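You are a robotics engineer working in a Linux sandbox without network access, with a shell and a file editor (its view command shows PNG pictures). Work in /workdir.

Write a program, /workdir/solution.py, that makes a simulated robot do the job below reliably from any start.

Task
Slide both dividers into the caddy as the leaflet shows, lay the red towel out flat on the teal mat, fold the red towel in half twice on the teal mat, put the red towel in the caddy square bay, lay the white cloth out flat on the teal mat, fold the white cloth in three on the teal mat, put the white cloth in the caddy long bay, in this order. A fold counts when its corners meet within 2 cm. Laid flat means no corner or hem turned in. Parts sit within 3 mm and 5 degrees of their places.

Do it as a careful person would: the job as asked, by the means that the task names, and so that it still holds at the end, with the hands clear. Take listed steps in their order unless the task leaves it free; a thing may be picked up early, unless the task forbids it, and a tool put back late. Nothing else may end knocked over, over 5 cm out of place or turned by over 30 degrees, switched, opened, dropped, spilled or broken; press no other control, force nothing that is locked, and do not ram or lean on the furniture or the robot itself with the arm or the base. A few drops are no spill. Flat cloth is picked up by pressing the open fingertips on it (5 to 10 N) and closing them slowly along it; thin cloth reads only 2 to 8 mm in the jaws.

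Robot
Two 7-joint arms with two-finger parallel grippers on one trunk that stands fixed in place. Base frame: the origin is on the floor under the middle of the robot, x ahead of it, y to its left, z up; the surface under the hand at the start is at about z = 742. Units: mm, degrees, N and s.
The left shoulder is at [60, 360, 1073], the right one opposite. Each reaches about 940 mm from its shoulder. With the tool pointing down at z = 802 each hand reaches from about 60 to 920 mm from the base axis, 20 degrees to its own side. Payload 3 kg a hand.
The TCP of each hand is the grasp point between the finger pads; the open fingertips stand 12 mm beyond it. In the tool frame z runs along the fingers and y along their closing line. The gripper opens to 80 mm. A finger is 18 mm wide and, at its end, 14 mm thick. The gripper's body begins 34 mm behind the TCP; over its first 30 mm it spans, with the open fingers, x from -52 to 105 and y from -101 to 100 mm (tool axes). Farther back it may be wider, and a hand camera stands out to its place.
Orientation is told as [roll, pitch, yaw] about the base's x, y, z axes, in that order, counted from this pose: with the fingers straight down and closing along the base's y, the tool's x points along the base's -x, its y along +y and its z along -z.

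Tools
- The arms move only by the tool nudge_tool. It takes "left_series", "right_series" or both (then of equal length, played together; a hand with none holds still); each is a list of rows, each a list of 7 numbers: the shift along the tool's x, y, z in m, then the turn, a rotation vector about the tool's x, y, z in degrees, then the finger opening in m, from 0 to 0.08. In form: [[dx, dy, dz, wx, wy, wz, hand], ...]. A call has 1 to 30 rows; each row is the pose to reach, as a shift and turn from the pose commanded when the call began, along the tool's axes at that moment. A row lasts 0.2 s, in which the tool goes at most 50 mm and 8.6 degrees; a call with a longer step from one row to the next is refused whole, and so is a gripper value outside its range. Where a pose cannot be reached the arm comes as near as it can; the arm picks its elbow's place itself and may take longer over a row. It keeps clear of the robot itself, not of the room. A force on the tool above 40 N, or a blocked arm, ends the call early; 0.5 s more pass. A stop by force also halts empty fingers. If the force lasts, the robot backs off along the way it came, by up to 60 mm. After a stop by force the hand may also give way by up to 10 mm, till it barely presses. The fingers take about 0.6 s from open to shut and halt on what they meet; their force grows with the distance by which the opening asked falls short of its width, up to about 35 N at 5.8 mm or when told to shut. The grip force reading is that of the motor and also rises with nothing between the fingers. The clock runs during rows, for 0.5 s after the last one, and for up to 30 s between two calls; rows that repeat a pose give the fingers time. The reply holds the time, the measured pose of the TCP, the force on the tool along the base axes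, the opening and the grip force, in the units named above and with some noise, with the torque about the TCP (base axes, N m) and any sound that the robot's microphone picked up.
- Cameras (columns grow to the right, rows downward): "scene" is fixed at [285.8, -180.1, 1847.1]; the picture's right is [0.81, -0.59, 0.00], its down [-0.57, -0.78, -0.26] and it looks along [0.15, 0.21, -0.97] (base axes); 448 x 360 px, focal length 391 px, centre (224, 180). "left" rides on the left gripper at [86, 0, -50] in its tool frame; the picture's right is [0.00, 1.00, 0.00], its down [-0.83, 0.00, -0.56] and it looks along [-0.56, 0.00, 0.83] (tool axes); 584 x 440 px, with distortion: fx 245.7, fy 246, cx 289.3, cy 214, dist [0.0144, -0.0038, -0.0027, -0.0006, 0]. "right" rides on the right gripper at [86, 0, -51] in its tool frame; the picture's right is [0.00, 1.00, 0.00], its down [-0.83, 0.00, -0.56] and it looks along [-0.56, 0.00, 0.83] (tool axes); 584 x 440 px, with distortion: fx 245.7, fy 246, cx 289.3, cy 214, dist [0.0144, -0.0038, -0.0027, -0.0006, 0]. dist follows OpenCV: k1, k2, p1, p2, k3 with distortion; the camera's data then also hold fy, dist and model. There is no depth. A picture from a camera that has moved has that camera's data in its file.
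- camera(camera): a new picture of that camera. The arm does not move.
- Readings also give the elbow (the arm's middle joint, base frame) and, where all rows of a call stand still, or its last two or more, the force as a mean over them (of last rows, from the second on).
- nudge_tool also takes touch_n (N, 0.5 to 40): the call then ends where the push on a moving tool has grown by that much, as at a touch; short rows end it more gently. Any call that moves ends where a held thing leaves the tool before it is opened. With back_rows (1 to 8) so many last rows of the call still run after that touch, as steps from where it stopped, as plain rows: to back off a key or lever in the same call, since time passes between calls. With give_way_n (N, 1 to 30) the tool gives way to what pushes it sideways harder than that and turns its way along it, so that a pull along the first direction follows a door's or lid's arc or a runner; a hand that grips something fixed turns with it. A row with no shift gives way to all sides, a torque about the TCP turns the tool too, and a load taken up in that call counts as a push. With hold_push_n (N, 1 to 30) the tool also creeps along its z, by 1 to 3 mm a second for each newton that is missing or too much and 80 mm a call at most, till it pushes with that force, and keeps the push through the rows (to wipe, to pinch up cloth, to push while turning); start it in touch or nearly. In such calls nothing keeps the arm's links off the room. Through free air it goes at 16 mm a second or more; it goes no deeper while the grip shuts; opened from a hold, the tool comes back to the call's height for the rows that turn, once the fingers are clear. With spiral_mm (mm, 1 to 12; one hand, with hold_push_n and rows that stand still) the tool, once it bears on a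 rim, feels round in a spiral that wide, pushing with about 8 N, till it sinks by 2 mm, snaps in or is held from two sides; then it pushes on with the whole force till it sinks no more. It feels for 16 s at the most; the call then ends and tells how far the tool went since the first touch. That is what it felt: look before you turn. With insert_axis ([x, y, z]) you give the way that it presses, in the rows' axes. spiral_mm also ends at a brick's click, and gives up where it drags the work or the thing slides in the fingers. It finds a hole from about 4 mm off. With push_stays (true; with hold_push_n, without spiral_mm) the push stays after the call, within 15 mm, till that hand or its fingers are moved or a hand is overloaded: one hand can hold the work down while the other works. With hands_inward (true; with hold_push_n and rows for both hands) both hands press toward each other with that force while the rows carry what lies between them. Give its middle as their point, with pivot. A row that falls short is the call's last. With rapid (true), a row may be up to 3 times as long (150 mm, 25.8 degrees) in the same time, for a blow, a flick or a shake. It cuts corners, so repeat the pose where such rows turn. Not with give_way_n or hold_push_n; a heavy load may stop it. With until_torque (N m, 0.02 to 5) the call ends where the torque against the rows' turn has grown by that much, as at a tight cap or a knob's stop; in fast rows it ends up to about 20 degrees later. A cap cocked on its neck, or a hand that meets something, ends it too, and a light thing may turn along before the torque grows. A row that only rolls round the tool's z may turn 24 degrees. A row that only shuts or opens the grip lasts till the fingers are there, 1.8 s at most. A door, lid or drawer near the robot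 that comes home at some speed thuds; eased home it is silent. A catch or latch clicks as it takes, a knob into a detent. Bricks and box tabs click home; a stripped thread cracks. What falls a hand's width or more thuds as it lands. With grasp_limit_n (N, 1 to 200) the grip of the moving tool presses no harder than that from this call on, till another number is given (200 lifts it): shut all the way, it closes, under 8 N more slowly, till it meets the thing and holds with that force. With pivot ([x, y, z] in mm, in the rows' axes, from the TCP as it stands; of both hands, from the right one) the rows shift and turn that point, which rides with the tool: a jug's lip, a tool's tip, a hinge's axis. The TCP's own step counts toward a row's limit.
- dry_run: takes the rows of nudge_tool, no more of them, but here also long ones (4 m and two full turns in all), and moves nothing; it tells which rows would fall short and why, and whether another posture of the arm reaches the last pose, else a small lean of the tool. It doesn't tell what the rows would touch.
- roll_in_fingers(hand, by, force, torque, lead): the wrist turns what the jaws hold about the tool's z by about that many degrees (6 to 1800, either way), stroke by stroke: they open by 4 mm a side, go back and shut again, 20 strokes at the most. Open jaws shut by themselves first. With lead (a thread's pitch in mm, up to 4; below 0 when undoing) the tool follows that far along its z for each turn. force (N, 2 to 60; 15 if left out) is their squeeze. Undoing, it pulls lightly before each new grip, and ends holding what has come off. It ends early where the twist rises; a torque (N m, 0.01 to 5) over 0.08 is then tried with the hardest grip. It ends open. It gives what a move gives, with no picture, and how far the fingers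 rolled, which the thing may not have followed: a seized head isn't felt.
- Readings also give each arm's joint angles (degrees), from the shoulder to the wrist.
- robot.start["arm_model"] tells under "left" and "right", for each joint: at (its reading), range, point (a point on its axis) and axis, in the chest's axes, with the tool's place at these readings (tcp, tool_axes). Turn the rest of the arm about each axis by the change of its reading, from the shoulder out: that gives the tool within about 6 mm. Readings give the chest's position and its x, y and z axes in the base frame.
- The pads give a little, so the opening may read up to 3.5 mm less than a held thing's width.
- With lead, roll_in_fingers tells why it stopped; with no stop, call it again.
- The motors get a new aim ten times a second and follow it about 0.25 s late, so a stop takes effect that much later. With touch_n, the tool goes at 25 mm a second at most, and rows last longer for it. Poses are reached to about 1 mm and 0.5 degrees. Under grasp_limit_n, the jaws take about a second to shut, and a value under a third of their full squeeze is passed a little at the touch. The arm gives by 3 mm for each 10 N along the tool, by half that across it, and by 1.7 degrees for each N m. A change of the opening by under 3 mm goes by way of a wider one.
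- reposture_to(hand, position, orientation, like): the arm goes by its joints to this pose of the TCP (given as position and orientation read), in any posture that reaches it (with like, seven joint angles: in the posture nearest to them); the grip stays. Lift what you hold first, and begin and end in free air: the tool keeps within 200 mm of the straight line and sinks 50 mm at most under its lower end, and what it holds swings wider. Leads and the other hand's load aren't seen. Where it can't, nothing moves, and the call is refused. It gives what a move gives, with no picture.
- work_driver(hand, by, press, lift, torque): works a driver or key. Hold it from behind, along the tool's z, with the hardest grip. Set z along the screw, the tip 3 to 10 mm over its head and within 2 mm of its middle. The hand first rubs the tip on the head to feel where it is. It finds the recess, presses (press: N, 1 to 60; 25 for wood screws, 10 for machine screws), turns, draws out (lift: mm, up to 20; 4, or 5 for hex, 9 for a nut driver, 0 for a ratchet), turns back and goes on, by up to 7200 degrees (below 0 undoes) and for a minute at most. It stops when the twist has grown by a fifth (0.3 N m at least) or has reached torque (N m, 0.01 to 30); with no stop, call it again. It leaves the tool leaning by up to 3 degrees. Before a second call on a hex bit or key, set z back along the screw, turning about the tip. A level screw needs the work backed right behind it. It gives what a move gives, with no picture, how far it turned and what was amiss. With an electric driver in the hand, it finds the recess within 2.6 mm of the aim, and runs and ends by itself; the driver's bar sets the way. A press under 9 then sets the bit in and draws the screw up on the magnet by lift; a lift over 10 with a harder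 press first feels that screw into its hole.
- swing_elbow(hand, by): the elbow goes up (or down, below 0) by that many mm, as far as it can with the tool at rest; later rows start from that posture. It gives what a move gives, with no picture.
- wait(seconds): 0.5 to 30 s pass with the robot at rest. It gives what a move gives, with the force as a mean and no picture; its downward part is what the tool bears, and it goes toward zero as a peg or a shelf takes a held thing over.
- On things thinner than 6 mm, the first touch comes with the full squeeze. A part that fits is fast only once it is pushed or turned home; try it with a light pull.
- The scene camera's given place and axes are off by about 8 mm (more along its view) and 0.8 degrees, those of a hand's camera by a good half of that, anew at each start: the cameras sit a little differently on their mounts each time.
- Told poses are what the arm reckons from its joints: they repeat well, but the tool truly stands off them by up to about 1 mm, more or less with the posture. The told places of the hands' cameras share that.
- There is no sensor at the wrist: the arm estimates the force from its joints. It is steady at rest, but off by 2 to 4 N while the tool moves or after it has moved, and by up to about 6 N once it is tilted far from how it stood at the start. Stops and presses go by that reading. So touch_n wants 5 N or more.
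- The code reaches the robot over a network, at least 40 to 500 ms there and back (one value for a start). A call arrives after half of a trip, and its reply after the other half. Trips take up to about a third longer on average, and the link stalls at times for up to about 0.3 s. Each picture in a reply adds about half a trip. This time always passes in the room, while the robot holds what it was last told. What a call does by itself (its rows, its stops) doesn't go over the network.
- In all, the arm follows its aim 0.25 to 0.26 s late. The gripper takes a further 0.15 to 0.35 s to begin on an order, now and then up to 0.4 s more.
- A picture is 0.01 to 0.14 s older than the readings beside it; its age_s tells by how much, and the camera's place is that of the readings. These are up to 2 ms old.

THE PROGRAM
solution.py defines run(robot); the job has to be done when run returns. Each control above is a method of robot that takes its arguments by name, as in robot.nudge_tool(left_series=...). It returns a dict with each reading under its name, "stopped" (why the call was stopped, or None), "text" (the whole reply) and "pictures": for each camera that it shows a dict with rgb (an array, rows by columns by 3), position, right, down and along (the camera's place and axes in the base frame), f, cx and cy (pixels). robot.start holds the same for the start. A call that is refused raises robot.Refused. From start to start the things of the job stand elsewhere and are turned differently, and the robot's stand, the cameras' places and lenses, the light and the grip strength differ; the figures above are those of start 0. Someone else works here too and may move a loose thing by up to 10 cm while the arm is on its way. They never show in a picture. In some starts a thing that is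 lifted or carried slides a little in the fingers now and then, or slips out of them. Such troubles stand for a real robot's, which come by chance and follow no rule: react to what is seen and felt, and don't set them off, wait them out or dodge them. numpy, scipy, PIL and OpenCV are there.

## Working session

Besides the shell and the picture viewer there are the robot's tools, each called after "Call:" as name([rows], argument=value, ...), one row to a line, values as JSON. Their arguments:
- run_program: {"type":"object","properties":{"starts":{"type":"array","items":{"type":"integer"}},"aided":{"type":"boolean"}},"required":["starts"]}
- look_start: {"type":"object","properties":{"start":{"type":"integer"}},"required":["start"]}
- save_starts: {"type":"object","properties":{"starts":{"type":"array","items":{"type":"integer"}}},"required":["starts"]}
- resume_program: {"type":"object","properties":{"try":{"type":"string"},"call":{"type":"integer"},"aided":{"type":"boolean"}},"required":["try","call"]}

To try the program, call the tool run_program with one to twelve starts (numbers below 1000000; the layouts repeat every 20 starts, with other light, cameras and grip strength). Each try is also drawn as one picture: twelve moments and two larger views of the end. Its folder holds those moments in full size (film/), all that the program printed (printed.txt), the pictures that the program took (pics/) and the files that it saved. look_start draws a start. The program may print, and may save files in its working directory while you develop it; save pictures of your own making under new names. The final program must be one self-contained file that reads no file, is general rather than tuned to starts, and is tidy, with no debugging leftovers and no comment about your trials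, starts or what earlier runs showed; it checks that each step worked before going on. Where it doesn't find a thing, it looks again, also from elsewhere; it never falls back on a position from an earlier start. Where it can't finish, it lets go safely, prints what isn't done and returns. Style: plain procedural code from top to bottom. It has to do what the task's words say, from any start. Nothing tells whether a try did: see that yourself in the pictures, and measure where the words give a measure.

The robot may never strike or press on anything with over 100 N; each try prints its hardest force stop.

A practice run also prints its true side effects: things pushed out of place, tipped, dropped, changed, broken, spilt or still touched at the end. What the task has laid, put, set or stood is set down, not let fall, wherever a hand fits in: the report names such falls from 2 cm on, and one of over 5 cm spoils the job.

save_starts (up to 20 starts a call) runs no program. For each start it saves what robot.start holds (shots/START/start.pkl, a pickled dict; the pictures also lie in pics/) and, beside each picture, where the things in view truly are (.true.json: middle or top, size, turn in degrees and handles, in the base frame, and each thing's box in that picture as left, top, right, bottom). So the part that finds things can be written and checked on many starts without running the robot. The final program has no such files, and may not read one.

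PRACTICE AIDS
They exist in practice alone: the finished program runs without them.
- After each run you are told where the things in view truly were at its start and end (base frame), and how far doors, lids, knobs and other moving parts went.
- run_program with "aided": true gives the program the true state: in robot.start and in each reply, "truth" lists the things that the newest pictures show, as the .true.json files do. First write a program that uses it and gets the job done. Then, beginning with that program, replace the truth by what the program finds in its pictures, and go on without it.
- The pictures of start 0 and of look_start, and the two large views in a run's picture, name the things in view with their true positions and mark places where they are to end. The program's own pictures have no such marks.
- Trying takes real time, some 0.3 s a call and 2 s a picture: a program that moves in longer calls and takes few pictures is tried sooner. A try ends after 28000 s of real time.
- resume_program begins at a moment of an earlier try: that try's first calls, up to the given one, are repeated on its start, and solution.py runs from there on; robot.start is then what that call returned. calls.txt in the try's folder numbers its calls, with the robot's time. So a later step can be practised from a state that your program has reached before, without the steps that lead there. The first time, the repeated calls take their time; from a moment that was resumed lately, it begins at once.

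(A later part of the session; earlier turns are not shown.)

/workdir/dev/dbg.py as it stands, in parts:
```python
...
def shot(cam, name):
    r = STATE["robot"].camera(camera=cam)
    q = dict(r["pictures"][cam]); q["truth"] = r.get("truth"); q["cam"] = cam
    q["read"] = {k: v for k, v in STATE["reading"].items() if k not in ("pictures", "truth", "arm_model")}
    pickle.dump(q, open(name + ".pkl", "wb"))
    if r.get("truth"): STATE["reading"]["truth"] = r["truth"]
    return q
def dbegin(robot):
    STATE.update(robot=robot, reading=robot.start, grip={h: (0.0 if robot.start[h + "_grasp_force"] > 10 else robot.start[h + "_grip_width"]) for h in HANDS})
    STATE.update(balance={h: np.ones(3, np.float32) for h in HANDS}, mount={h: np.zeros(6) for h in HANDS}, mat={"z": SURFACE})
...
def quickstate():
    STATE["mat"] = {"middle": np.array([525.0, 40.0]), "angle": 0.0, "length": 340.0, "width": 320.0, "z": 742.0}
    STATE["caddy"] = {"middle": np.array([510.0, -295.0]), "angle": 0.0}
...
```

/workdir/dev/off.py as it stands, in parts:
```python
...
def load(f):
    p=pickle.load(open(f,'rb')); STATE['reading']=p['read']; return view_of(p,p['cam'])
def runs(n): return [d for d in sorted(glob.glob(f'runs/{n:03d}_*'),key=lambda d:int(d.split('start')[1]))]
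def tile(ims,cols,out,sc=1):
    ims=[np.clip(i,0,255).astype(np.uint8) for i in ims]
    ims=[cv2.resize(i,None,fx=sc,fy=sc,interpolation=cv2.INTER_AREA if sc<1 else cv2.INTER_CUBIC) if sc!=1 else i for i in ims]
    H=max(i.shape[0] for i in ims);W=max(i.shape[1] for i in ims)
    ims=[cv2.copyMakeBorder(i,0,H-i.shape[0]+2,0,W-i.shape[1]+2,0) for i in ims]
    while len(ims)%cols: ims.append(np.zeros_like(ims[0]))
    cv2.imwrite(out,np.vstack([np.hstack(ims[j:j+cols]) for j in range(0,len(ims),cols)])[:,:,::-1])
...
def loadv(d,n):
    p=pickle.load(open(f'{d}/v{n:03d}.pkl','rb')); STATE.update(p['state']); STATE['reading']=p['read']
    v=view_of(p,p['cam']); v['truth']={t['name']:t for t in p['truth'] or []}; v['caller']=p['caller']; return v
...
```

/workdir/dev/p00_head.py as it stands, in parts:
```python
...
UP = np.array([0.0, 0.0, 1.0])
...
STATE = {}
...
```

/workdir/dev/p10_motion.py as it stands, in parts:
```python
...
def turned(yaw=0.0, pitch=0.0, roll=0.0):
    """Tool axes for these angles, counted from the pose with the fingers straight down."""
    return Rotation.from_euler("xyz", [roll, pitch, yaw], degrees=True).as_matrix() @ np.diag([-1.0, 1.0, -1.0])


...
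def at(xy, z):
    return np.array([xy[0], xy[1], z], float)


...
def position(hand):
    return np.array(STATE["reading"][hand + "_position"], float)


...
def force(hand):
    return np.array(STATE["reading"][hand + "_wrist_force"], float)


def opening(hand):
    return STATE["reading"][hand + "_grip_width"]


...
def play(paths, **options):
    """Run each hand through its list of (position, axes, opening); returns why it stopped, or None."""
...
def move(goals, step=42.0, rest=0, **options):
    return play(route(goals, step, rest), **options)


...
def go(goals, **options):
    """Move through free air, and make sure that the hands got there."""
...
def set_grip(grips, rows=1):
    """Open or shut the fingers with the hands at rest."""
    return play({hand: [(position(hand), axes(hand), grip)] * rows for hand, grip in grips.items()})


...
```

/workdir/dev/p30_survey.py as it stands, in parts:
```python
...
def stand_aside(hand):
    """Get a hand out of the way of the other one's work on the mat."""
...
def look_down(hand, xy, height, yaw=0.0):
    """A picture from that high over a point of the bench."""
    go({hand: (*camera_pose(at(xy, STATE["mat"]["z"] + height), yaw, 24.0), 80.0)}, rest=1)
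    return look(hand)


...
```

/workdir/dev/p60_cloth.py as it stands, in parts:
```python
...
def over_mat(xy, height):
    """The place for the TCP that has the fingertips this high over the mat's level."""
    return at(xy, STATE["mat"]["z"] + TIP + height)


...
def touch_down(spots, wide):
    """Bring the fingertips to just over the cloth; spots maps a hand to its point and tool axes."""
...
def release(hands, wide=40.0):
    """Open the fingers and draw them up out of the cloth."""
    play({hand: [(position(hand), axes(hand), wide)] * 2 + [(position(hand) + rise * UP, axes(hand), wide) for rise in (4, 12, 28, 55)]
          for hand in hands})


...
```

```bash
cd /workdir/dev; cat p50_cloth_seeing.py dbg.py e15.py off.py sheet.py mk.sh
```

```text
# ---------------------------------------------------------------- seeing cloth

def white_mask(chart):
    """What is pale and colourless on the bench, leaving out the caddy and whatever stands behind the mat."""
    grey = colour_mask(chart["rgb"], "grey")
    coloured = ndimage.binary_opening(~grey & chart["seen"] & (chart["rgb"].sum(axis=-1) > 90), iterations=4)
    if not coloured.any():
        return coloured
    bench = np.zeros(grey.shape, np.uint8)
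    cv2.fillConvexPoly(bench, cv2.convexHull(np.argwhere(blobs(coloured, 1)[0])[:, ::-1].astype(np.int32)), 1)
    size = CADDY_SIZE + 6
    for box in (box_corners(STATE["caddy"]["middle"], STATE["caddy"]["angle"], size, size, 0),
                box_corners(on_mat(MAT_SIZE[0] / 2 + 208, 0), mat_heading(), 400, MAT_SIZE[1], 0)):
        cv2.fillConvexPoly(bench, np.int32((box[:, :2] - chart["origin"]) / chart["grain"])[:, ::-1], 0)
    return grey & (bench > 0) & (chart["rgb"][..., 1] > 0.7 * np.median(chart["rgb"][coloured, 1]))


def spot_cloth(view, colour):
    """The cloth's outline and shading, and whether the picture shows all of it."""
    chart = plan(view, STATE["mat"]["z"] + 2, view["place"], 380)
    mask = colour_mask(chart["rgb"], "red") if colour == "red" else white_mask(chart)
    mask = ndimage.binary_opening(mask & chart["seen"], iterations=2)
    hidden = ~ndimage.binary_erosion(chart["seen"], iterations=3)
    shade = np.log(cv2.GaussianBlur(chart["rgb"].sum(axis=2), (0, 0), 1.0) + 20)
    found = []
    for part in blobs(mask, 6000)[:4]:
        border = resampled(outline(chart, part))
        inner = ndimage.binary_erosion(ndimage.binary_fill_holes(part), iterations=5)
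        if box_round(border)[2] < 1.55 * CLOTH_SIDE and box_round(border)[3] > 45:
            found.append(dict(box_of(border), border=border, whole=not (part & hidden).any(),
                              points=chart["origin"] + np.argwhere(inner), shades=shade[inner]))
    return max(found, key=lambda cloth: cloth["whole"], default=None)


def see_cloth(colour, near):
    """Look down on the cloth, which is thought to lie near this point."""
    for _ in range(4):
        hand = "left" if near[1] > -170 else "right"
        stand_aside(other(hand))
        found = spot_cloth(look_down(hand, np.minimum(near + [5, 0], [650, 440]), 360), colour)
        cloth = found or search(lambda view: spot_cloth(view, colour), CLOTH_NAME[colour])
        if found and cloth["whole"] and np.linalg.norm(cloth["middle"] - near) < 110:
            return cloth
        near = cloth["middle"]
    raise Trouble(f"the {CLOTH_NAME[colour]} is not seen whole")


def box_of(border):
    """The least rectangle round an outline, and how far its worst corner is from the outline."""
    middle, angle, length, width = box_round(border)
    gaps = [np.linalg.norm(border - corner[:2], axis=1).min() for corner in box_corners(middle, angle, length, width, 0)]
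    return {"middle": middle, "angle": angle, "length": length, "width": width, "gap": max(gaps),
            "area": cv2.contourArea(border.astype(np.float32))}


def unevenness(cloth, point, radius):
    """How much the cloth's shading varies round a point: about 0 where it lies smooth, 1 or more at a fold."""
    shades = cloth["shades"][np.linalg.norm(cloth["points"] - point, axis=1) < radius]
    return math.log((shades.std() + 0.004) / 0.016) if len(shades) > 20 else 2.0


def resampled(border, spacing=1.0):
    """A closed line, smoothed and with evenly spaced points."""
    border = ndimage.gaussian_filter1d(border.astype(float), 1.2, axis=0, mode="wrap")
    loop = np.vstack([border, border[:1]])
    run = np.concatenate([[0.0], np.cumsum(np.linalg.norm(np.diff(loop, axis=0), axis=1))])
    marks = np.arange(0, run[-1], spacing)
    return np.column_stack([np.interp(marks, run, loop[:, k]) for k in (0, 1)])


def corners_of(cloth):
    """The tips of an outline, in order round it, each with the two edges that leave it and a mark for how like a true corner it is."""
    border, count = cloth["border"], len(cloth["border"])
    ahead, behind = np.roll(border, -14, axis=0) - border, border - np.roll(border, 14, axis=0)
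    bend = np.degrees(np.arctan2(behind[:, 0] * ahead[:, 1] - behind[:, 1] * ahead[:, 0], np.sum(ahead * behind, axis=1)))
    corners = []
    for k in np.flatnonzero((bend > 42) & (bend == ndimage.maximum_filter1d(bend, 25, mode="wrap"))):
        edges, waviness = [], 0.0
        for way in (1, -1):
            points = border[(k + way * np.arange(4, 30)) % count]
            direction = np.linalg.svd(points - points.mean(axis=0), full_matrices=False)[2][0]
            direction *= np.sign(direction @ (points[-1] - points[0]))
            edges.append((points.mean(axis=0), direction))
            waviness += np.std((points - points.mean(axis=0)) @ across(direction))
        angle = (heading(edges[1][1]) - heading(edges[0][1])) % 360
        tip, bluntness = border[k], 10.0
        if 30 < angle < 140:
            meeting = edges[0][0] + edges[0][1] * np.linalg.solve(np.column_stack([edges[0][1], -edges[1][1]]), edges[1][0] - edges[0][0])[0]
            bluntness = np.linalg.norm(meeting - tip)
            tip = meeting if bluntness < 4 else tip
        flaw = abs(angle - 88) / 18 + waviness / 2 + max(bluntness - 2, 0) / 6 + 1.4 * unevenness(cloth, tip, 22)
        corners.append({"tip": tip, "index": k, "angle": angle, "inward": towards(heading(edges[0][1]) + angle / 2), "flaw": flaw})
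    return corners


# ---- debugging helpers (not part of the final program)
import pickle, time, json
_T0 = time.time()
_STARTS = [[440.7, 390.9, 1061.3, 482.9, -54.1, 1009.8], [567.7, 380.4, 1040.0, 558.8, -120.7, 1001.8], [484.6, 297.8, 989.7, 409.2, -33.4, 1062.1], [543.4, 417.4, 992.3, 481.3, -61.7, 1011.0], [444.5, 288.9, 980.6, 482.6, -48.0, 1041.8], [448.1, 360.9, 1049.0, 538.0, -112.3, 989.2], [492.8, 434.7, 1067.6, 621.3, -107.8, 1082.1], [507.5, 372.0, 1026.2, 482.2, -53.0, 1015.3], [522.2, 314.7, 1016.4, 407.7, -43.5, 1079.7], [492.3, 339.7, 1021.4, 600.6, -125.3, 1082.4], [548.1, 420.9, 1014.2, 406.9, -55.6, 1047.4], [482.6, 345.3, 1042.8, 408.4, -41.6, 1068.1], [538.2, 365.0, 1080.3, 478.6, -78.6, 1016.0], [399.6, 351.4, 1047.3, 577.4, -138.1, 985.7], [511.2, 396.5, 981.2, 581.6, -145.9, 1032.3], [469.8, 300.3, 1062.8, 667.0, -125.9, 1005.1], [430.6, 339.7, 1015.6, 409.0, -33.8, 1086.0], [574.8, 385.6, 1053.0, 409.4, -35.6, 1048.1], [544.4, 383.7, 1066.9, 615.1, -102.4, 1083.8], [452.5, 311.0, 1042.3, 614.8, -114.5, 1047.4]]
def variant(robot):
    p = np.array(robot.start["left_position"] + robot.start["right_position"])
    return int(np.argmin([np.linalg.norm(p - q) for q in _STARTS]))
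def log(*a):
    with open("log.txt", "a") as f:
        print("[%.0f|%.0f]" % (STATE["reading"]["time"], time.time() - _T0), *[np.round(x, 1).tolist() if isinstance(x, (np.ndarray, float, np.floating)) else x for x in a], file=f)
def show(tag="", hands=HANDS):
    r = STATE["reading"]
    log(tag, *[f"{h[0]}: {r[h+'_position']} {r[h+'_orientation']} F{r[h+'_wrist_force']} w{r[h+'_grip_width']} g{r[h+'_grasp_force']}" for h in hands], r["stopped"] or "")
def tfind(name, r=None):
    for t in (r or STATE["reading"]).get("truth") or []:
        if t["name"] == name: return t
def tshow(name, tag=""):
    t = tfind(name)
    if t and "own_corners" in t: log(tag, name, [[int(v) for v in c] for c in t["own_corners"]], "open", 100*t["lies_open"], "top", t["top_z"])
    elif t: log(tag, name, t.get("centre"), t.get("yaw"), t.get("tilt"))
    return t
def shot(cam, name):
    r = STATE["robot"].camera(camera=cam)
    q = dict(r["pictures"][cam]); q["truth"] = r.get("truth"); q["cam"] = cam
    q["read"] = {k: v for k, v in STATE["reading"].items() if k not in ("pictures", "truth", "arm_model")}
    pickle.dump(q, open(name + ".pkl", "wb"))
    if r.get("truth"): STATE["reading"]["truth"] = r["truth"]
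    return q
def dbegin(robot):
    STATE.update(robot=robot, reading=robot.start, grip={h: (0.0 if robot.start[h + "_grasp_force"] > 10 else robot.start[h + "_grip_width"]) for h in HANDS})
    STATE.update(balance={h: np.ones(3, np.float32) for h in HANDS}, mount={h: np.zeros(6) for h in HANDS}, mat={"z": SURFACE})
_N = [0]
def look(hand):
    _N[0] += 1
    r = STATE["robot"].camera(camera=hand)
    q = dict(r["pictures"][hand]); q["truth"] = r.get("truth"); q["cam"] = hand
    q["read"] = {k: v for k, v in STATE["reading"].items() if k not in ("pictures", "truth", "arm_model")}
    q["state"] = {k: v for k, v in STATE.items() if k not in ("robot", "reading")}
    import sys
    q["caller"] = [sys._getframe(k).f_code.co_name for k in (1, 2)]
    pickle.dump(q, open("v%03d.pkl" % _N[0], "wb"))
    if r.get("truth"): STATE["reading"]["truth"] = r["truth"]
    log("look", _N[0], hand, *q["caller"])
    return view_of(q, hand)
def dcloth(colour, b, tag=""):
    log("CLOTH", _N[0], tag, b["middle"], b["angle"], "LxW", b["length"], b["width"], "gap", b["gap"], "area%", 100 * b["area"] / CLOTH_SIDE ** 2)
    tshow(CLOTH_NAME[colour])
def quick(robot):
    """Stand-in for the survey: one calibration of the left camera."""
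    STATE["mat"] = {"middle": np.array([525.0, 40.0]), "angle": 0.0, "length": 340.0, "width": 320.0, "z": 742.0}
    STATE["caddy"] = {"middle": np.array([510.0, -295.0]), "angle": 0.0}
    park("right"); calibrate("left")
def quickstate():
    STATE["mat"] = {"middle": np.array([525.0, 40.0]), "angle": 0.0, "length": 340.0, "width": 320.0, "z": 742.0}
    STATE["caddy"] = {"middle": np.array([510.0, -295.0]), "angle": 0.0}
def quick_dividers():
    """Open loop, for cloth experiments only."""
    park("right")
    for kind, y in (("long", 472.5), ("short", 417.0)):
        plate = standing_plate(kind, (510.0, y), 0.0, 794.0); goal = seated_plate(kind)
        held = take_divider("left", plate, goal)
        hover, pose = hand_for(held, goal, 70)
        go({"left": [(at(position("left"), hover[2]),), (hover, pose)]}, step=40.0)
        settle("left", *hand_for(held, goal, 42))
        move({"left": hand_for(held, goal, -2)}, step=5.0, touch_n=9); show("put " + kind, ["left"])
        set_grip({"left": 20.0}); go({"left": (position("left") + 90 * UP,)})
def run(robot):
    dbegin(robot); v=variant(robot)
    col=('red','white')[v%3==2]; k=v//3
    TUNE.update(rounds=8, first=3*(v%3==1), push=(8,10)[k%2], prefer=1.0*(col=='red'))
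    log(col,TUNE)
    try:
        quickstate()
        try: quick_dividers()
        except Trouble as t: log('DIV',t); set_grip({'left':40.0})
        calibrate('left')
        b=flatten(col,np.array([450.0,310.0]) if col=='red' else np.array([620.0,300.0]))
        for f in ((fold_in_half,fold_across) if col=='red' else (fold_in_three,)):
            near=f(b); b=see_cloth(col,near); dcloth(col,b,f.__name__)
    except Trouble as t:
        print('FAILED',t)
# offline helpers
import glob,pickle,sys,os
os.chdir('/workdir')
for f in sorted(glob.glob('dev/p[0-9][0-9]_*.py')): exec(open(f).read())
STATE.update(balance={h:np.ones(3,np.float32) for h in HANDS}, mount={h:np.zeros(6) for h in HANDS})
np.set_printoptions(precision=2,suppress=True,linewidth=200)
def load(f):
    p=pickle.load(open(f,'rb')); STATE['reading']=p['read']; return view_of(p,p['cam'])
def runs(n): return [d for d in sorted(glob.glob(f'runs/{n:03d}_*'),key=lambda d:int(d.split('start')[1]))]
def tile(ims,cols,out,sc=1):
    ims=[np.clip(i,0,255).astype(np.uint8) for i in ims]
    ims=[cv2.resize(i,None,fx=sc,fy=sc,interpolation=cv2.INTER_AREA if sc<1 else cv2.INTER_CUBIC) if sc!=1 else i for i in ims]
    H=max(i.shape[0] for i in ims);W=max(i.shape[1] for i in ims)
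    ims=[cv2.copyMakeBorder(i,0,H-i.shape[0]+2,0,W-i.shape[1]+2,0) for i in ims]
    while len(ims)%cols: ims.append(np.zeros_like(ims[0]))
    cv2.imwrite(out,np.vstack([np.hstack(ims[j:j+cols]) for j in range(0,len(ims),cols)])[:,:,::-1])
def log(*a): print(*[np.round(x, 1).tolist() if isinstance(x, (np.ndarray, float, np.floating)) else x for x in a])
def show(*a): pass
def tshow(*a): pass
def loadv(d,n):
    p=pickle.load(open(f'{d}/v{n:03d}.pkl','rb')); STATE.update(p['state']); STATE['reading']=p['read']
    v=view_of(p,p['cam']); v['truth']={t['name']:t for t in p['truth'] or []}; v['caller']=p['caller']; return v
def calls(d): return [(int(l.split()[2]),l.split()[3:]) for l in open(d+'/log.txt') if l.split()[1:2]==['look']]
# usage: sheet.py run [starts...] : plan pictures at each CLOTH line, one row per start
exec(open('/workdir/dev/off.py').read())
n=int(sys.argv[1]); want=[int(a) for a in sys.argv[2:]]; rows=[]; S=int(os.environ.get('S',190)); C=int(os.environ.get('C',8))
for d in runs(n):
    s=int(d.split('start')[1])
    if want and s not in want: continue
    ims=[]; L=[l.split() for l in open(d+'/log.txt')]
    for i,l in enumerate(L):
        if l[1:2]==['CLOTH']:
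            v=loadv(d,int(l[2])); txt=' '.join(l); mid=np.array(eval(txt[txt.index('[',2):txt.index(']',txt.index('[',2))+1]))
            c=plan(v,STATE['mat']['z']+2,mid,175,1.0); im=cv2.resize(np.clip(c['rgb']*1.15,0,255).astype(np.uint8),(S,S),interpolation=cv2.INTER_AREA)
            for t in v['truth'].values():
                if 'own_corners' in t:
                    for p in t['own_corners']: cv2.circle(im,tuple(int(x) for x in ((np.array(p[:2])-c['origin'])*S/351)[::-1]),3,(0,255,0))
            act=[m[1] for m in L[i+1:i+3] if m[1] in('LAY','DRAW','LIFT','TAUT','TUG')]
            cv2.putText(im,f"{s}:{l[2]} {act[0] if act else ''}",(2,11),0,0.4,(255,255,0),1); ims.append(im)
    if os.environ.get('LAST'): ims=ims[-int(os.environ['LAST']):]
    if not os.environ.get('PACK'):
        while len(ims)%C: ims.append(np.zeros((S,S,3),np.uint8))
    rows+=ims
tile(rows,C,'v/a.png')
#!/bin/bash
cd /workdir/dev; cat p[0-8][0-9]_*.py dbg.py $@ > ../solution.py; python3 -m py_compile ../solution.py; date
```

View /workdir/start0/pics/000_scene.png

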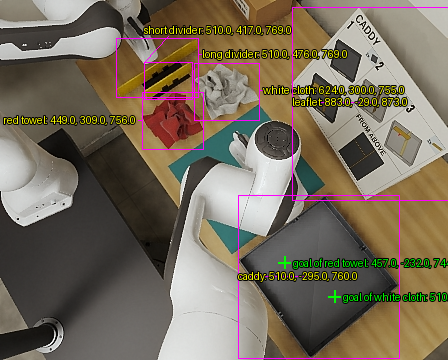

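```bash
cd /workdir; cat start0/pics/000_scene.true.json 2>/dev/null | head -c 3000; ls start0/pics shots | head -30; ls runs | tail -15; ls runs/016_start4; tail -40 runs/016_start4/log.txt | cut -c1-260
```

```text
shots:
0
1
10
11
12
13
14
15
16
17
18
19
2
3
4
5
6
7
8
9

start0/pics:
000_left.json
000_left.png
000_right.json
000_right.png
000_scene.json
000_scene.png
015_start7
015_start8
015_start9
016_start0
016_start10
016_start11
016_start13
016_start2
016_start3
016_start4
016_start5
016_start6
016_start7
016_start8
016_start9
calls.txt
film
film.png
hang116.pkl
hang170.pkl
hang234.pkl
hang282.pkl
hang450.pkl
laid121.pkl
laid175.pkl
laid239.pkl
laid287.pkl
log.txt
pics
printed.txt
solution.py
v001.pkl
v002.pkl
v003.pkl
v004.pkl
v005.pkl
v006.pkl
v007.pkl
v008.pkl
v009.pkl
v010.pkl
v011.pkl
v012.pkl
v013.pkl
v014.pkl
[273|620] raised 2.8 2.5
[279|642] gap 217.5
[283|655] HANG red towel [[385, 190, 774], [419, -52, 794], [395, -63, 975], [412, 170, 970]] open 10.0 top 1004.0
[283|655] HANG white cloth [[575, 381, 741], [577, 242, 741], [705, 212, 741], [681, 391, 741]] open 36.0 top 792.0
[305|708] look 9 left look_down see_cloth
[305|708] CLOTH 9  [547.6, 63.6] -88.4 LxW 269.9 254.0 gap 31.3 area% 97.7
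[305|708]  red towel [[418, 195, 751], [422, -63, 743], [677, -59, 743], [649, 180, 743]] open 95.0 top 761.0
[305|708] LAY [457.7, 177.4] [462.1, -49.7] 1.7 1.9
[319|726] JOLT l: [457.5, 178.1, 757.7] [0.0, 7.8, -88.4] F[2.9, 0.0, 1.7] w30.0 g0.0 r: [462.8, -49.7, 757.5] [0.1, 6.6, 91.9] F[-0.4, 0.5, -0.1] w31.0 g0.1 stopped in row 9 (left hand): the force on the tool passed its limit at 40 N (the readings are from af
[323|737] JOLT l: [457.5, 177.8, 757.3] [0.0, 7.7, -88.6] F[-5.0, 3.3, 19.4] w16.2 g0.0 r: [461.8, -49.5, 757.5] [0.0, 7.0, 92.1] F[0.5, -0.3, 1.5] w17.0 g0.0 stopped in row 10 (left hand): the force on the tool passed its limit at 40 N (the readings are from 
[328|755] pinched l: [458.7, 177.5, 757.5] [0.0, 8.1, -88.4] F[0.6, -1.9, 7.0] w0.0 g20.8 r: [462.7, -49.8, 757.2] [0.1, 6.7, 91.6] F[-1.1, -0.4, 6.9] w7.2 g26.8 
[330|761] raised 0.0 1.8
[335|771] TROUBLE the fingers did not catch the cloth
[335|771]  l: [457.1, 177.9, 814.2] [0.1, 8.1, -88.4] F[1.1, -1.5, -0.1] w40.0 g0.2 r: [462.7, -50.1, 813.7] [0.1, 7.2, 91.8] F[-0.8, 0.1, 0.4] w39.8 g0.1 
[342|780] look 10 left look_down see_cloth
[342|780] CLOTH 10  [542.9, 56.2] -89.7 LxW 263.2 253.0 gap 20.9 area% 93.3
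[342|780]  red towel [[416, 186, 750], [427, -63, 743], [670, -64, 743], [651, 177, 743]] open 92.0 top 761.0
[342|780] TUG [430.6, -63.0] [-41.9, -2.7] 1.2 1.8
[349|786] elbow left 45.4 45.2 [22, 24, 23, 120, -5, 42, -40]
[352|788] elbow left 54.2 7.1 [41, 31, 4, 119, 6, 34, -49]
[358|798] stroked l: [401.3, -56.9, 758.2] [-7.6, -0.5, -89.4] F[5.0, -0.4, 3.7] w0.0 g18.9 
[363|807] look 11 left look_down see_cloth
[363|807] CLOTH 11  [535.1, 52.8] 86.0 LxW 260.9 256.4 gap 15.2 area% 98.8
[363|807]  red towel [[417, 190, 750], [396, -64, 743], [654, -77, 743], [656, 174, 743]] open 97.0 top 759.0
[363|807] TAUT
[376|824] stroked l: [414.9, 179.2, 757.2] [0.3, 8.0, -93.9] F[4.7, -0.6, 7.5] w0.0 g21.4 r: [399.4, -53.5, 757.0] [-0.3, 7.0, 85.9] F[3.7, -0.5, 5.6] w0.0 g21.2 
[385|836] look 12 left look_down see_cloth
[385|836] CLOTH 12  [529.6, 51.7] 85.5 LxW 261.8 257.7 gap 10.8 area% 100.8
[385|836]  red towel [[412, 193, 749], [389, -65, 743], [647, -81, 743], [659, 172, 743]] open 99.0 top 758.0
[398|853] JOLT l: [538.5, 158.8, 757.6] [0.1, 7.9, -94.8] F[1.5, -1.2, 1.7] w25.0 g0.1 r: [522.1, -55.9, 757.0] [0.0, 6.7, 85.6] F[0.1, 0.5, 2.4] w25.5 g0.1 stopped in row 10 (left hand): the held thing left the tool; the commanded pose is now the measured one
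[404|870] pinched l: [538.9, 158.4, 757.3] [0.3, 7.8, -94.3] F[1.3, -0.6, 8.8] w2.5 g26.7 r: [521.9, -54.7, 756.9] [0.1, 6.7, 85.6] F[-0.5, -0.2, 9.1] w2.5 g27.2 
[406|879] raised 2.5 2.5
[423|917] look 13 left look_down see_cloth
[423|917] CLOTH 13 fold_in_half [539.2, 57.5] -89.4 LxW 267.2 137.1 gap 13.0 area% 53.1
[423|917]  red towel [[475, 189, 753], [481, -70, 744], [478, -69, 743], [484, 187, 743]] open 53.0 top 755.0
[446|966] pinched r: [538.9, 59.2, 757.4] [0.1, 6.6, 0.8] F[-0.8, 0.7, 9.4] w4.5 g4.7 
[448|972] raised 2.0
[465|1012] look 14 left look_down see_cloth
[465|1012] CLOTH 14 fold_across [523.7, 69.7] 66.1 LxW 194.5 144.2 gap 50.9 area% 31.0
[465|1012]  red towel [[466, 110, 770], [481, 115, 743], [566, 78, 743], [527, 153, 745]] open 31.0 top 787.0
```

```bash
cd /workdir; tail -90 runs/016_start4/calls.txt | cut -c1-170
```

```text
98 239.5 s camera
99 242.2 s nudge_tool
100 246.2 s nudge_tool
101 248.3 s nudge_tool
102 251.9 s nudge_tool
103 255.7 s nudge_tool
104 255.9 s camera
105 258.6 s nudge_tool
106 261.1 s nudge_tool
107 262.7 s nudge_tool
108 264.9 s nudge_tool
109 269.9 s nudge_tool
110 270.9 s nudge_tool
111 272.9 s nudge_tool
112 275.7 s nudge_tool
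113 277.7 s nudge_tool
114 279.2 s nudge_tool
115 280.4 s nudge_tool
116 282.8 s nudge_tool
117 283.1 s camera
118 287.8 s nudge_tool
119 288.1 s camera
120 290.6 s nudge_tool
121 294.6 s nudge_tool
122 296.8 s nudge_tool
123 301.3 s nudge_tool
124 305.1 s nudge_tool
125 305.4 s camera
126 308.8 s nudge_tool
127 311.2 s nudge_tool
128 313.5 s nudge_tool
129 315.7 s nudge_tool
130 318.6 s nudge_tool
131 322.7 s nudge_tool
132 327.5 s nudge_tool
133 328.5 s nudge_tool
134 330.5 s nudge_tool
135 331.9 s nudge_tool
136 334.9 s nudge_tool
137 338.9 s nudge_tool
138 342.5 s nudge_tool
139 342.8 s camera
140 345.8 s nudge_tool
141 348.2 s nudge_tool
142 349.3 s swing_elbow
143 350.9 s nudge_tool
144 352.3 s swing_elbow
145 354.5 s nudge_tool
146 357.8 s nudge_tool
147 359.6 s nudge_tool
148 363.4 s nudge_tool
149 363.7 s camera
150 366.6 s nudge_tool
151 369.1 s nudge_tool
152 370.7 s nudge_tool
153 372.9 s nudge_tool
154 375.9 s nudge_tool
155 377.6 s nudge_tool
156 381.0 s nudge_tool
157 385.0 s nudge_tool
158 385.3 s camera
159 388.9 s nudge_tool
160 391.3 s nudge_tool
161 392.9 s nudge_tool
162 395.1 s nudge_tool
163 398.4 s nudge_tool
164 402.8 s nudge_tool
165 403.8 s nudge_tool
166 406.5 s nudge_tool
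167 409.4 s nudge_tool
168 413.2 s nudge_tool
169 415.8 s nudge_tool
170 419.4 s nudge_tool
171 423.2 s nudge_tool
172 423.4 s camera
173 427.1 s nudge_tool
174 429.4 s nudge_tool
175 432.0 s nudge_tool
176 433.6 s nudge_tool
177 435.8 s nudge_tool
178 445.2 s nudge_tool
179 446.2 s nudge_tool
180 448.1 s nudge_tool
181 450.9 s nudge_tool
182 451.2 s camera
183 455.2 s nudge_tool
184 457.5 s nudge_tool
185 461.3 s nudge_tool
186 464.9 s nudge_tool
187 465.1 s camera
```

```bash
cd /workdir; python3 - <<'E'
exec(open('/workdir/dev/off.py').read())
v=loadv('runs/016_start4',12)
import json
for k,t in v['truth'].items(): print(json.dumps(t)[:900])
tile([loadv('runs/016_start4',n)['rgb']*1.1 for n in (12,13)],2,'v/a.png')
E
cat runs/016_start4/printed.txt | head; ls shots/0 shots/0/pics
```

```text
{"name": "long divider", "centre": [510.0, -315.0, 769.0], "size": [11.0, 294.0, 50.0], "yaw": -90.0, "tilt": 0, "foot_top_z": [744.0, 794.0]}
{"name": "short divider", "centre": [555.0, -233.0, 769.0], "size": [4.0, 168.0, 50.0], "yaw": 180.0, "tilt": 0, "foot_top_z": [744.0, 794.0]}
{"name": "red towel", "centre": [531.0, 52.0, 744.0], "corners": [[659.0, 172.0, 743.0], [412.0, 193.0, 749.0], [389.0, -65.0, 743.0], [647.0, -81.0, 743.0]], "top_z": 758.0, "own_corners": [[412.0, 193.0, 749.0], [389.0, -65.0, 743.0], [647.0, -81.0, 743.0], [659.0, 172.0, 743.0]], "lies_open": 0.99}
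{"name": "teal mat", "top": [525.0, 40.0, 742.0], "size": [320.0, 340.0], "yaw": -90.0}
{"name": "caddy square bay", "top": [458.0, -232.0, 744.0], "size": [170.0, 191.0], "yaw": -90.0}
{"name": "white cloth", "centre": [624.0, 300.0, 755.0], "corners": [[681.0, 391.0, 741.0], [575.0, 381.0, 741.0], [546.0, 241.0, 746.0], [705.0, 212.0, 741.0]], "top_z": 792.0, "own_corners": [[575.0, 381.0, 741.0], [577.0, 242.0, 741.0], [705.0, 212.0, 741.0], [681.0, 391.0, 741.0]], "lies_open": 0.36}
{"name": "caddy long bay", "top": [510.0, -382.0, 744.0], "size": [122.0, 296.0], "yaw": -90.0}
{"name": "caddy", "centre": [510.0, -295.0, 760.0], "size": [304.0, 304.0, 40.0], "yaw": -90.0, "tilt": 0, "foot_top_z": [740.0, 780.0]}
{"name": "leaflet", "centre": [881.0, -134.0, 873.0], "size": [420.0, 193.0, 265.0], "yaw": -95.0, "tilt": 0, "foot_top_z": [740.0, 1005.0]}
red towel: the fingers did not catch the cloth
shots/0:
pics
start.pkl

shots/0/pics:
000_left.json
000_left.png
000_left.true.json
000_right.json
000_right.png
000_right.true.json
000_scene.json
000_scene.png
000_scene.true.json
```

View /workdir/v/a.png

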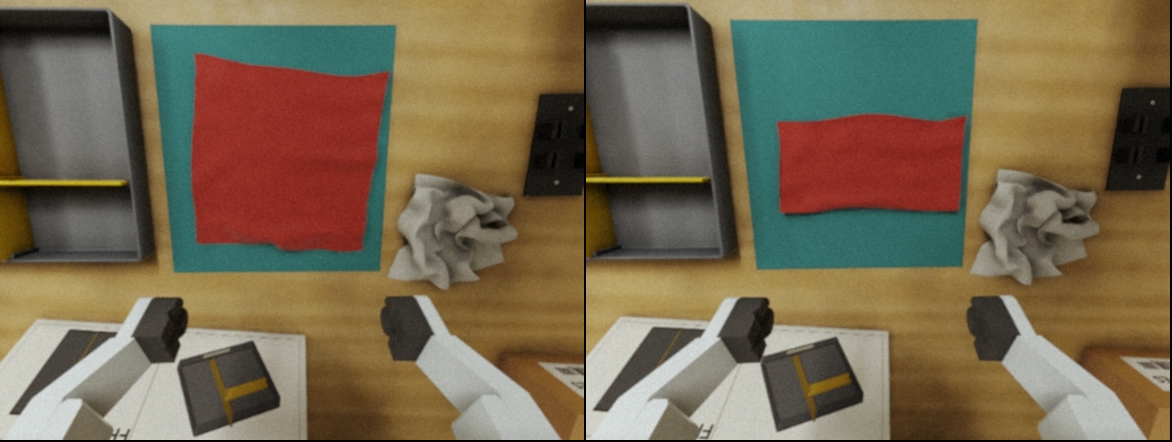

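```bash
cd /workdir/dev; cat > e16lib.py <<'E'
def resume_state(robot, d, n):
    dbegin(robot); quickstate()
    STATE["mount"]["left"]=np.array(MOUNT); 
MOUNT=[0,0,0,0,0,0]
def ptest(tag, hand, xy, yaw, wide=54, push=10, rows=10, pitch=7, roll=0, lift=30, drift=(0,0), restore=True, pic=True, hold=2):
    xy=np.array(xy,float); pose=turned(yaw)@Rotation.from_euler("xy",[roll,pitch],degrees=True).as_matrix()
    touch_down({hand:(xy,pose)}, wide) if not roll else None
    if roll:
        go({hand:(over_mat(xy,70),pose,wide)}); move({hand:(over_mat(xy,8),pose)},step=5.0,touch_n=8)
    z=position(hand)[2]; drift=np.array(drift,float)
    P=[(at(xy,z),pose,wide)]*5+[(at(xy+drift*s,z),pose,wide*(1-s)) for s in np.linspace(0,1,rows+1)]+[(at(xy+drift,z),pose,0.0)]*hold
    why=play({hand:P[:30]},hold_push_n=push)
    if len(P)>30: why=play({hand:[(at(p,position(hand)[2]),a,g) for p,a,g in P[30:]]},hold_push_n=push)
    a=(opening(hand),STATE["reading"][hand+"_grasp_force"],position(hand)[2],force(hand)[2])
    set_grip({hand:0.0},2); b=(opening(hand),STATE["reading"][hand+"_grasp_force"])
    move({hand:(position(hand)+8*UP,None,0.0)},step=3.0,rest=2); c=opening(hand)
    move({hand:(position(hand)+(lift-8)*UP,None,0.0)},step=8.0,rest=1); d=opening(hand)
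    print(tag,dict(wide=wide,push=push,rows=rows,pitch=pitch,roll=roll),a,b,c,d,(why or '')[:70])
    if pic: shot(hand,"t_"+tag)
    if restore:
        move({hand:(over_mat(xy+drift,7),)},step=6.0)
        z=position(hand)[2]
        play({hand:[(at(xy+drift,z),pose,0.0)]*3+[(at(xy+drift*(1-s),z),pose,wide*s) for s in np.linspace(0,1,9)]+[(at(xy,z),pose,wide)]},hold_push_n=6)
        move({hand:(position(hand)+50*UP,)},step=20.0)
E
cat > e16.py <<'E'
def run(robot):
    dbegin(robot); quickstate(); stand_aside("left")
    ptest("a","right",(540,0),0,wide=44,push=7,rows=20)
    ptest("b","right",(540,120),0,wide=44,push=18,rows=10)
    ptest("c","right",(540,60),0,wide=78,push=10,rows=20)
    ptest("d","right",(592,0),0,wide=44,push=8,rows=10)
    ptest("e","right",(540,120),0,wide=44,push=4,rows=10)
    ptest("f","right",(590,60),90,wide=44,push=8,rows=10)
    ptest("g","right",(485,60),90,wide=44,push=8,rows=10)
    stand_aside("right"); look_down("left",(540,60),360)
E
./mk.sh e16lib.py e16.py
```

```text
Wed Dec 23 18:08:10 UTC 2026
```

Call:
resume_program(try="016_start4", call=172, aided=true)

```text
start 4: the program ran to its end; ended at 628 s after 88 calls; force stops 3, the hardest at 40 N; side effects: none; picture: runs/017_start4/film.png
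truly, at the start (base frame, mm): long divider middle [510.0, 476.0, 769.0], turned -90.0 degrees; short divider middle [510.0, 417.0, 769.0], turned -90.0 degrees; red towel middle [449.0, 310.0, 756.0], its own corners [[382.0, 377.0, 753.0], [386.0, 243.0, 742.0], [508.0, 230.0, 749.0], [533.0, 359.0, 741.0]], 31% lying open; teal mat top [525.0, 40.0, 742.0], turned -90.0 degrees; caddy square bay top [458.0, -232.0, 744.0], turned -90.0 degrees; white cloth middle [624.0, 300.0, 755.0], its own corners [[575.0, 381.0, 741.0], [577.0, 242.0, 741.0], [705.0, 212.0, 741.0], [681.0, 391.0, 741.0]], 36% lying open; caddy long bay top [510.0, -382.0, 744.0], turned -90.0 degrees; caddy middle [510.0, -295.0, 760.0], turned -90.0 degrees
truly, at the end (base frame, mm): long divider middle [510.0, -315.0, 769.0], turned -90.0 degrees; short divider middle [555.0, -233.0, 769.0], turned 180.0 degrees; red towel middle [544.0, 59.0, 747.0], its own corners [[468.0, 141.0, 755.0], [472.0, -28.0, 743.0], [498.0, -71.0, 743.0], [487.0, 184.0, 743.0]], 49% lying open; teal mat top [525.0, 40.0, 742.0], turned -90.0 degrees; caddy square bay top [458.0, -232.0, 744.0], turned -90.0 degrees; white cloth middle [624.0, 300.0, 755.0], its own corners [[575.0, 381.0, 741.0], [577.0, 242.0, 741.0], [705.0, 212.0, 741.0], [681.0, 391.0, 741.0]], 36% lying open; caddy long bay top [510.0, -382.0, 744.0], turned -90.0 degrees; caddy middle [510.0, -295.0, 760.0], turned -90.0 degrees; leaflet middle [881.0, -134.0, 873.0], turned -95.0 degrees
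a {'wide': 44, 'push': 7, 'rows': 20, 'pitch': 7, 'roll': 0} (2.0, 27.1, np.float64(757.2), np.float64(7.7)) (2.0, 26.2) 2.0 2.0 
b {'wide': 44, 'push': 18, 'rows': 10, 'pitch': 7, 'roll': 0} (6.0, 9.0, np.float64(757.5), np.float64(17.4)) (6.0, 8.9) 2.8 2.2 
c {'wide': 78, 'push': 10, 'rows': 20, 'pitch': 7, 'roll': 0} (49.5, 0.0, np.float64(757.7), np.float64(2.5)) (3.2, 27.0) 3.2 3.2 stopped in row 13 (right hand): the held thing left the tool; the comm
d {'wide': 44, 'push': 8, 'rows': 10, 'pitch': 7, 'roll': 0} (2.2, 27.2, np.float64(756.9), np.float64(8.1)) (2.2, 27.2) 2.0 2.0 
e {'wide': 44, 'push': 4, 'rows': 10, 'pitch': 7, 'roll': 0} (2.8, 5.1, np.float64(757.6), np.float64(4.0)) (2.8, 5.0) 2.5 2.5 
f {'wide': 44, 'push': 8, 'rows': 10, 'pitch': 7, 'roll': 0} (2.2, 27.1, np.float64(757.3), np.float64(7.5)) (2.2, 26.7) 2.2 2.2 
g {'wide': 44, 'push': 8, 'rows': 10, 'pitch': 7, 'roll': 0} (0.0, 20.9, np.float64(758.0), np.float64(8.1)) (0.0, 21.1) 0.0 0.0
```

```bash
cd /workdir; cat > dev/tp.py <<'E'
# tile t_*.pkl of a run dir (crop round fingers) + last look
exec(open('/workdir/dev/off.py').read())
d=runs(int(sys.argv[1]))[0]; ims=[]
for f in sorted(glob.glob(d+'/t_*.pkl'),key=os.path.getmtime if 0 else str):
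    p=pickle.load(open(f,'rb')); im=np.array(p['rgb'])[60:380,130:450].copy() if p['cam']!='scene' else np.array(p['rgb'])[20:340,60:380].copy()
    im=np.clip(im*1.3,0,255).astype(np.uint8); cv2.putText(im,f.split('t_')[-1][:-4],(3,14),0,0.55,(255,255,0),1); ims.append(im)
for f in sorted(glob.glob(d+'/v*.pkl')):
    p=pickle.load(open(f,'rb')); ims.append(np.array(p['rgb'])[0:320,130:450].copy())
tile(ims,int(os.environ.get('C',4)),'v/a.png',float(os.environ.get('S',0.9)))
E
python3 dev/tp.py 17
```

```text
(no output)
```

View /workdir/v/a.png

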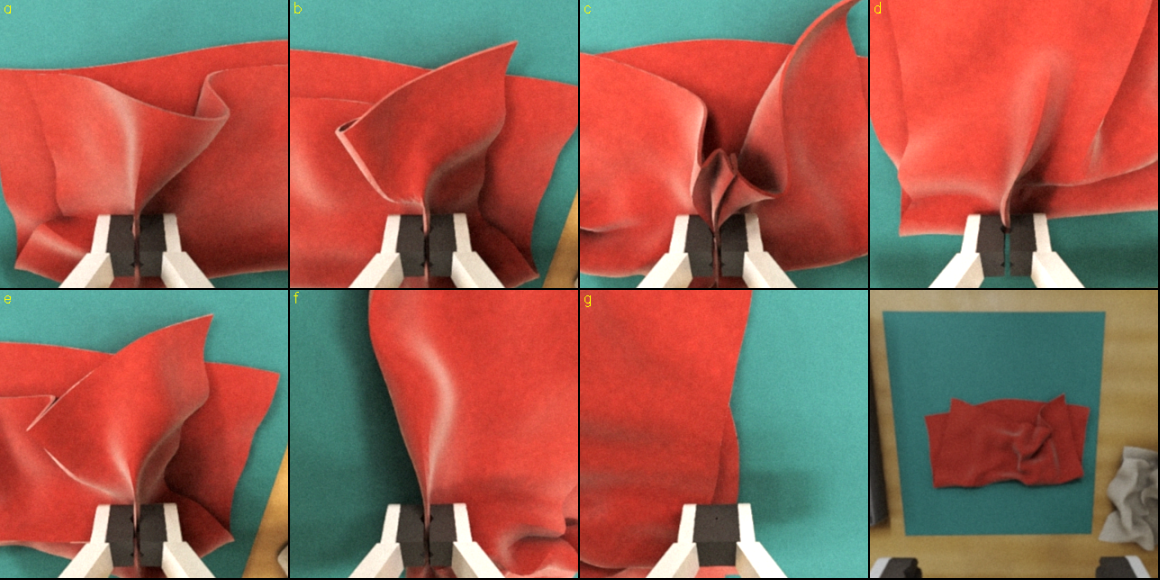

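```bash
cd /workdir/dev
cat > e16.py <<'E'
def run(robot):
    dbegin(robot); quickstate(); stand_aside("left")
    # right end y=-72, left end y=190, hem x~472, crease x~607
    ptest("a","right",(540,-60),0,wide=60,push=10,rows=14,pitch=0,drift=(0,30),restore=True)
    ptest("b","right",(490,60),90,wide=60,push=10,rows=14,pitch=0,roll=2,drift=(30,0))
    ptest("c","right",(540,172),0,wide=60,push=15,rows=14,pitch=0,roll=0,drift=(0,-15))
    ptest("d","right",(604,58),0,wide=76,push=8,rows=14,pitch=0,lift=60,restore=False)
    stand_aside("right") if 0 else None
    shot("scene","t_e")
    move({"right":(over_mat((604,58),6),)},step=8.0); release(["right"])
    stand_aside("right"); look_down("left",(540,60),360)
E
./mk.sh e16lib.py e16.py
```

```text
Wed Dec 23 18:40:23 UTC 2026
```

Call:
resume_program(try="016_start4", call=172)

```text
start 4: the program ran to its end; ended at 540 s after 50 calls; force stops 0; side effects: none; picture: runs/018_start4/film.png
truly, at the start (base frame, mm): long divider middle [510.0, 476.0, 769.0], turned -90.0 degrees; short divider middle [510.0, 417.0, 769.0], turned -90.0 degrees; red towel middle [449.0, 310.0, 756.0], its own corners [[382.0, 377.0, 753.0], [386.0, 243.0, 742.0], [508.0, 230.0, 749.0], [533.0, 359.0, 741.0]], 31% lying open; teal mat top [525.0, 40.0, 742.0], turned -90.0 degrees; caddy square bay top [458.0, -232.0, 744.0], turned -90.0 degrees; white cloth middle [624.0, 300.0, 755.0], its own corners [[575.0, 381.0, 741.0], [577.0, 242.0, 741.0], [705.0, 212.0, 741.0], [681.0, 391.0, 741.0]], 36% lying open; caddy long bay top [510.0, -382.0, 744.0], turned -90.0 degrees; caddy middle [510.0, -295.0, 760.0], turned -90.0 degrees
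truly, at the end (base frame, mm): long divider middle [510.0, -319.0, 769.0], turned -90.0 degrees; short divider middle [555.0, -237.0, 769.0], turned 180.0 degrees; red towel middle [551.0, 66.0, 750.0], its own corners [[488.0, 187.0, 749.0], [521.0, -60.0, 745.0], [520.0, -54.0, 743.0], [482.0, 177.0, 743.0]], 42% lying open; teal mat top [525.0, 40.0, 742.0], turned -90.0 degrees; caddy square bay top [458.0, -235.0, 744.0], turned -90.0 degrees; white cloth middle [624.0, 300.0, 755.0], its own corners [[575.0, 381.0, 741.0], [577.0, 242.0, 741.0], [705.0, 212.0, 741.0], [681.0, 391.0, 741.0]], 36% lying open; caddy long bay top [510.0, -385.0, 744.0], turned -90.0 degrees; caddy middle [510.0, -298.0, 760.0], turned -90.0 degrees; leaflet middle [881.0, -134.0, 873.0], turned -95.0 degrees
a {'wide': 60, 'push': 10, 'rows': 14, 'pitch': 0, 'roll': 0} (5.2, 27.0, np.float64(756.5), np.float64(9.8)) (5.2, 26.7) 5.0 5.0 
b {'wide': 60, 'push': 10, 'rows': 14, 'pitch': 0, 'roll': 2} (9.5, 25.4, np.float64(756.5), np.float64(9.6)) (9.5, 25.4) 8.5 4.2 
c {'wide': 60, 'push': 15, 'rows': 14, 'pitch': 0, 'roll': 0} (7.5, 20.1, np.float64(756.5), np.float64(14.5)) (7.5, 20.0) 3.2 3.0 
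d {'wide': 76, 'push': 8, 'rows': 14, 'pitch': 0, 'roll': 0} (2.5, 9.3, np.float64(756.5), np.float64(7.5)) (2.5, 8.9) 1.8 1.8
```

```bash
cd /workdir; C=3 python3 dev/tp.py 18
```

```text
(no output)
```

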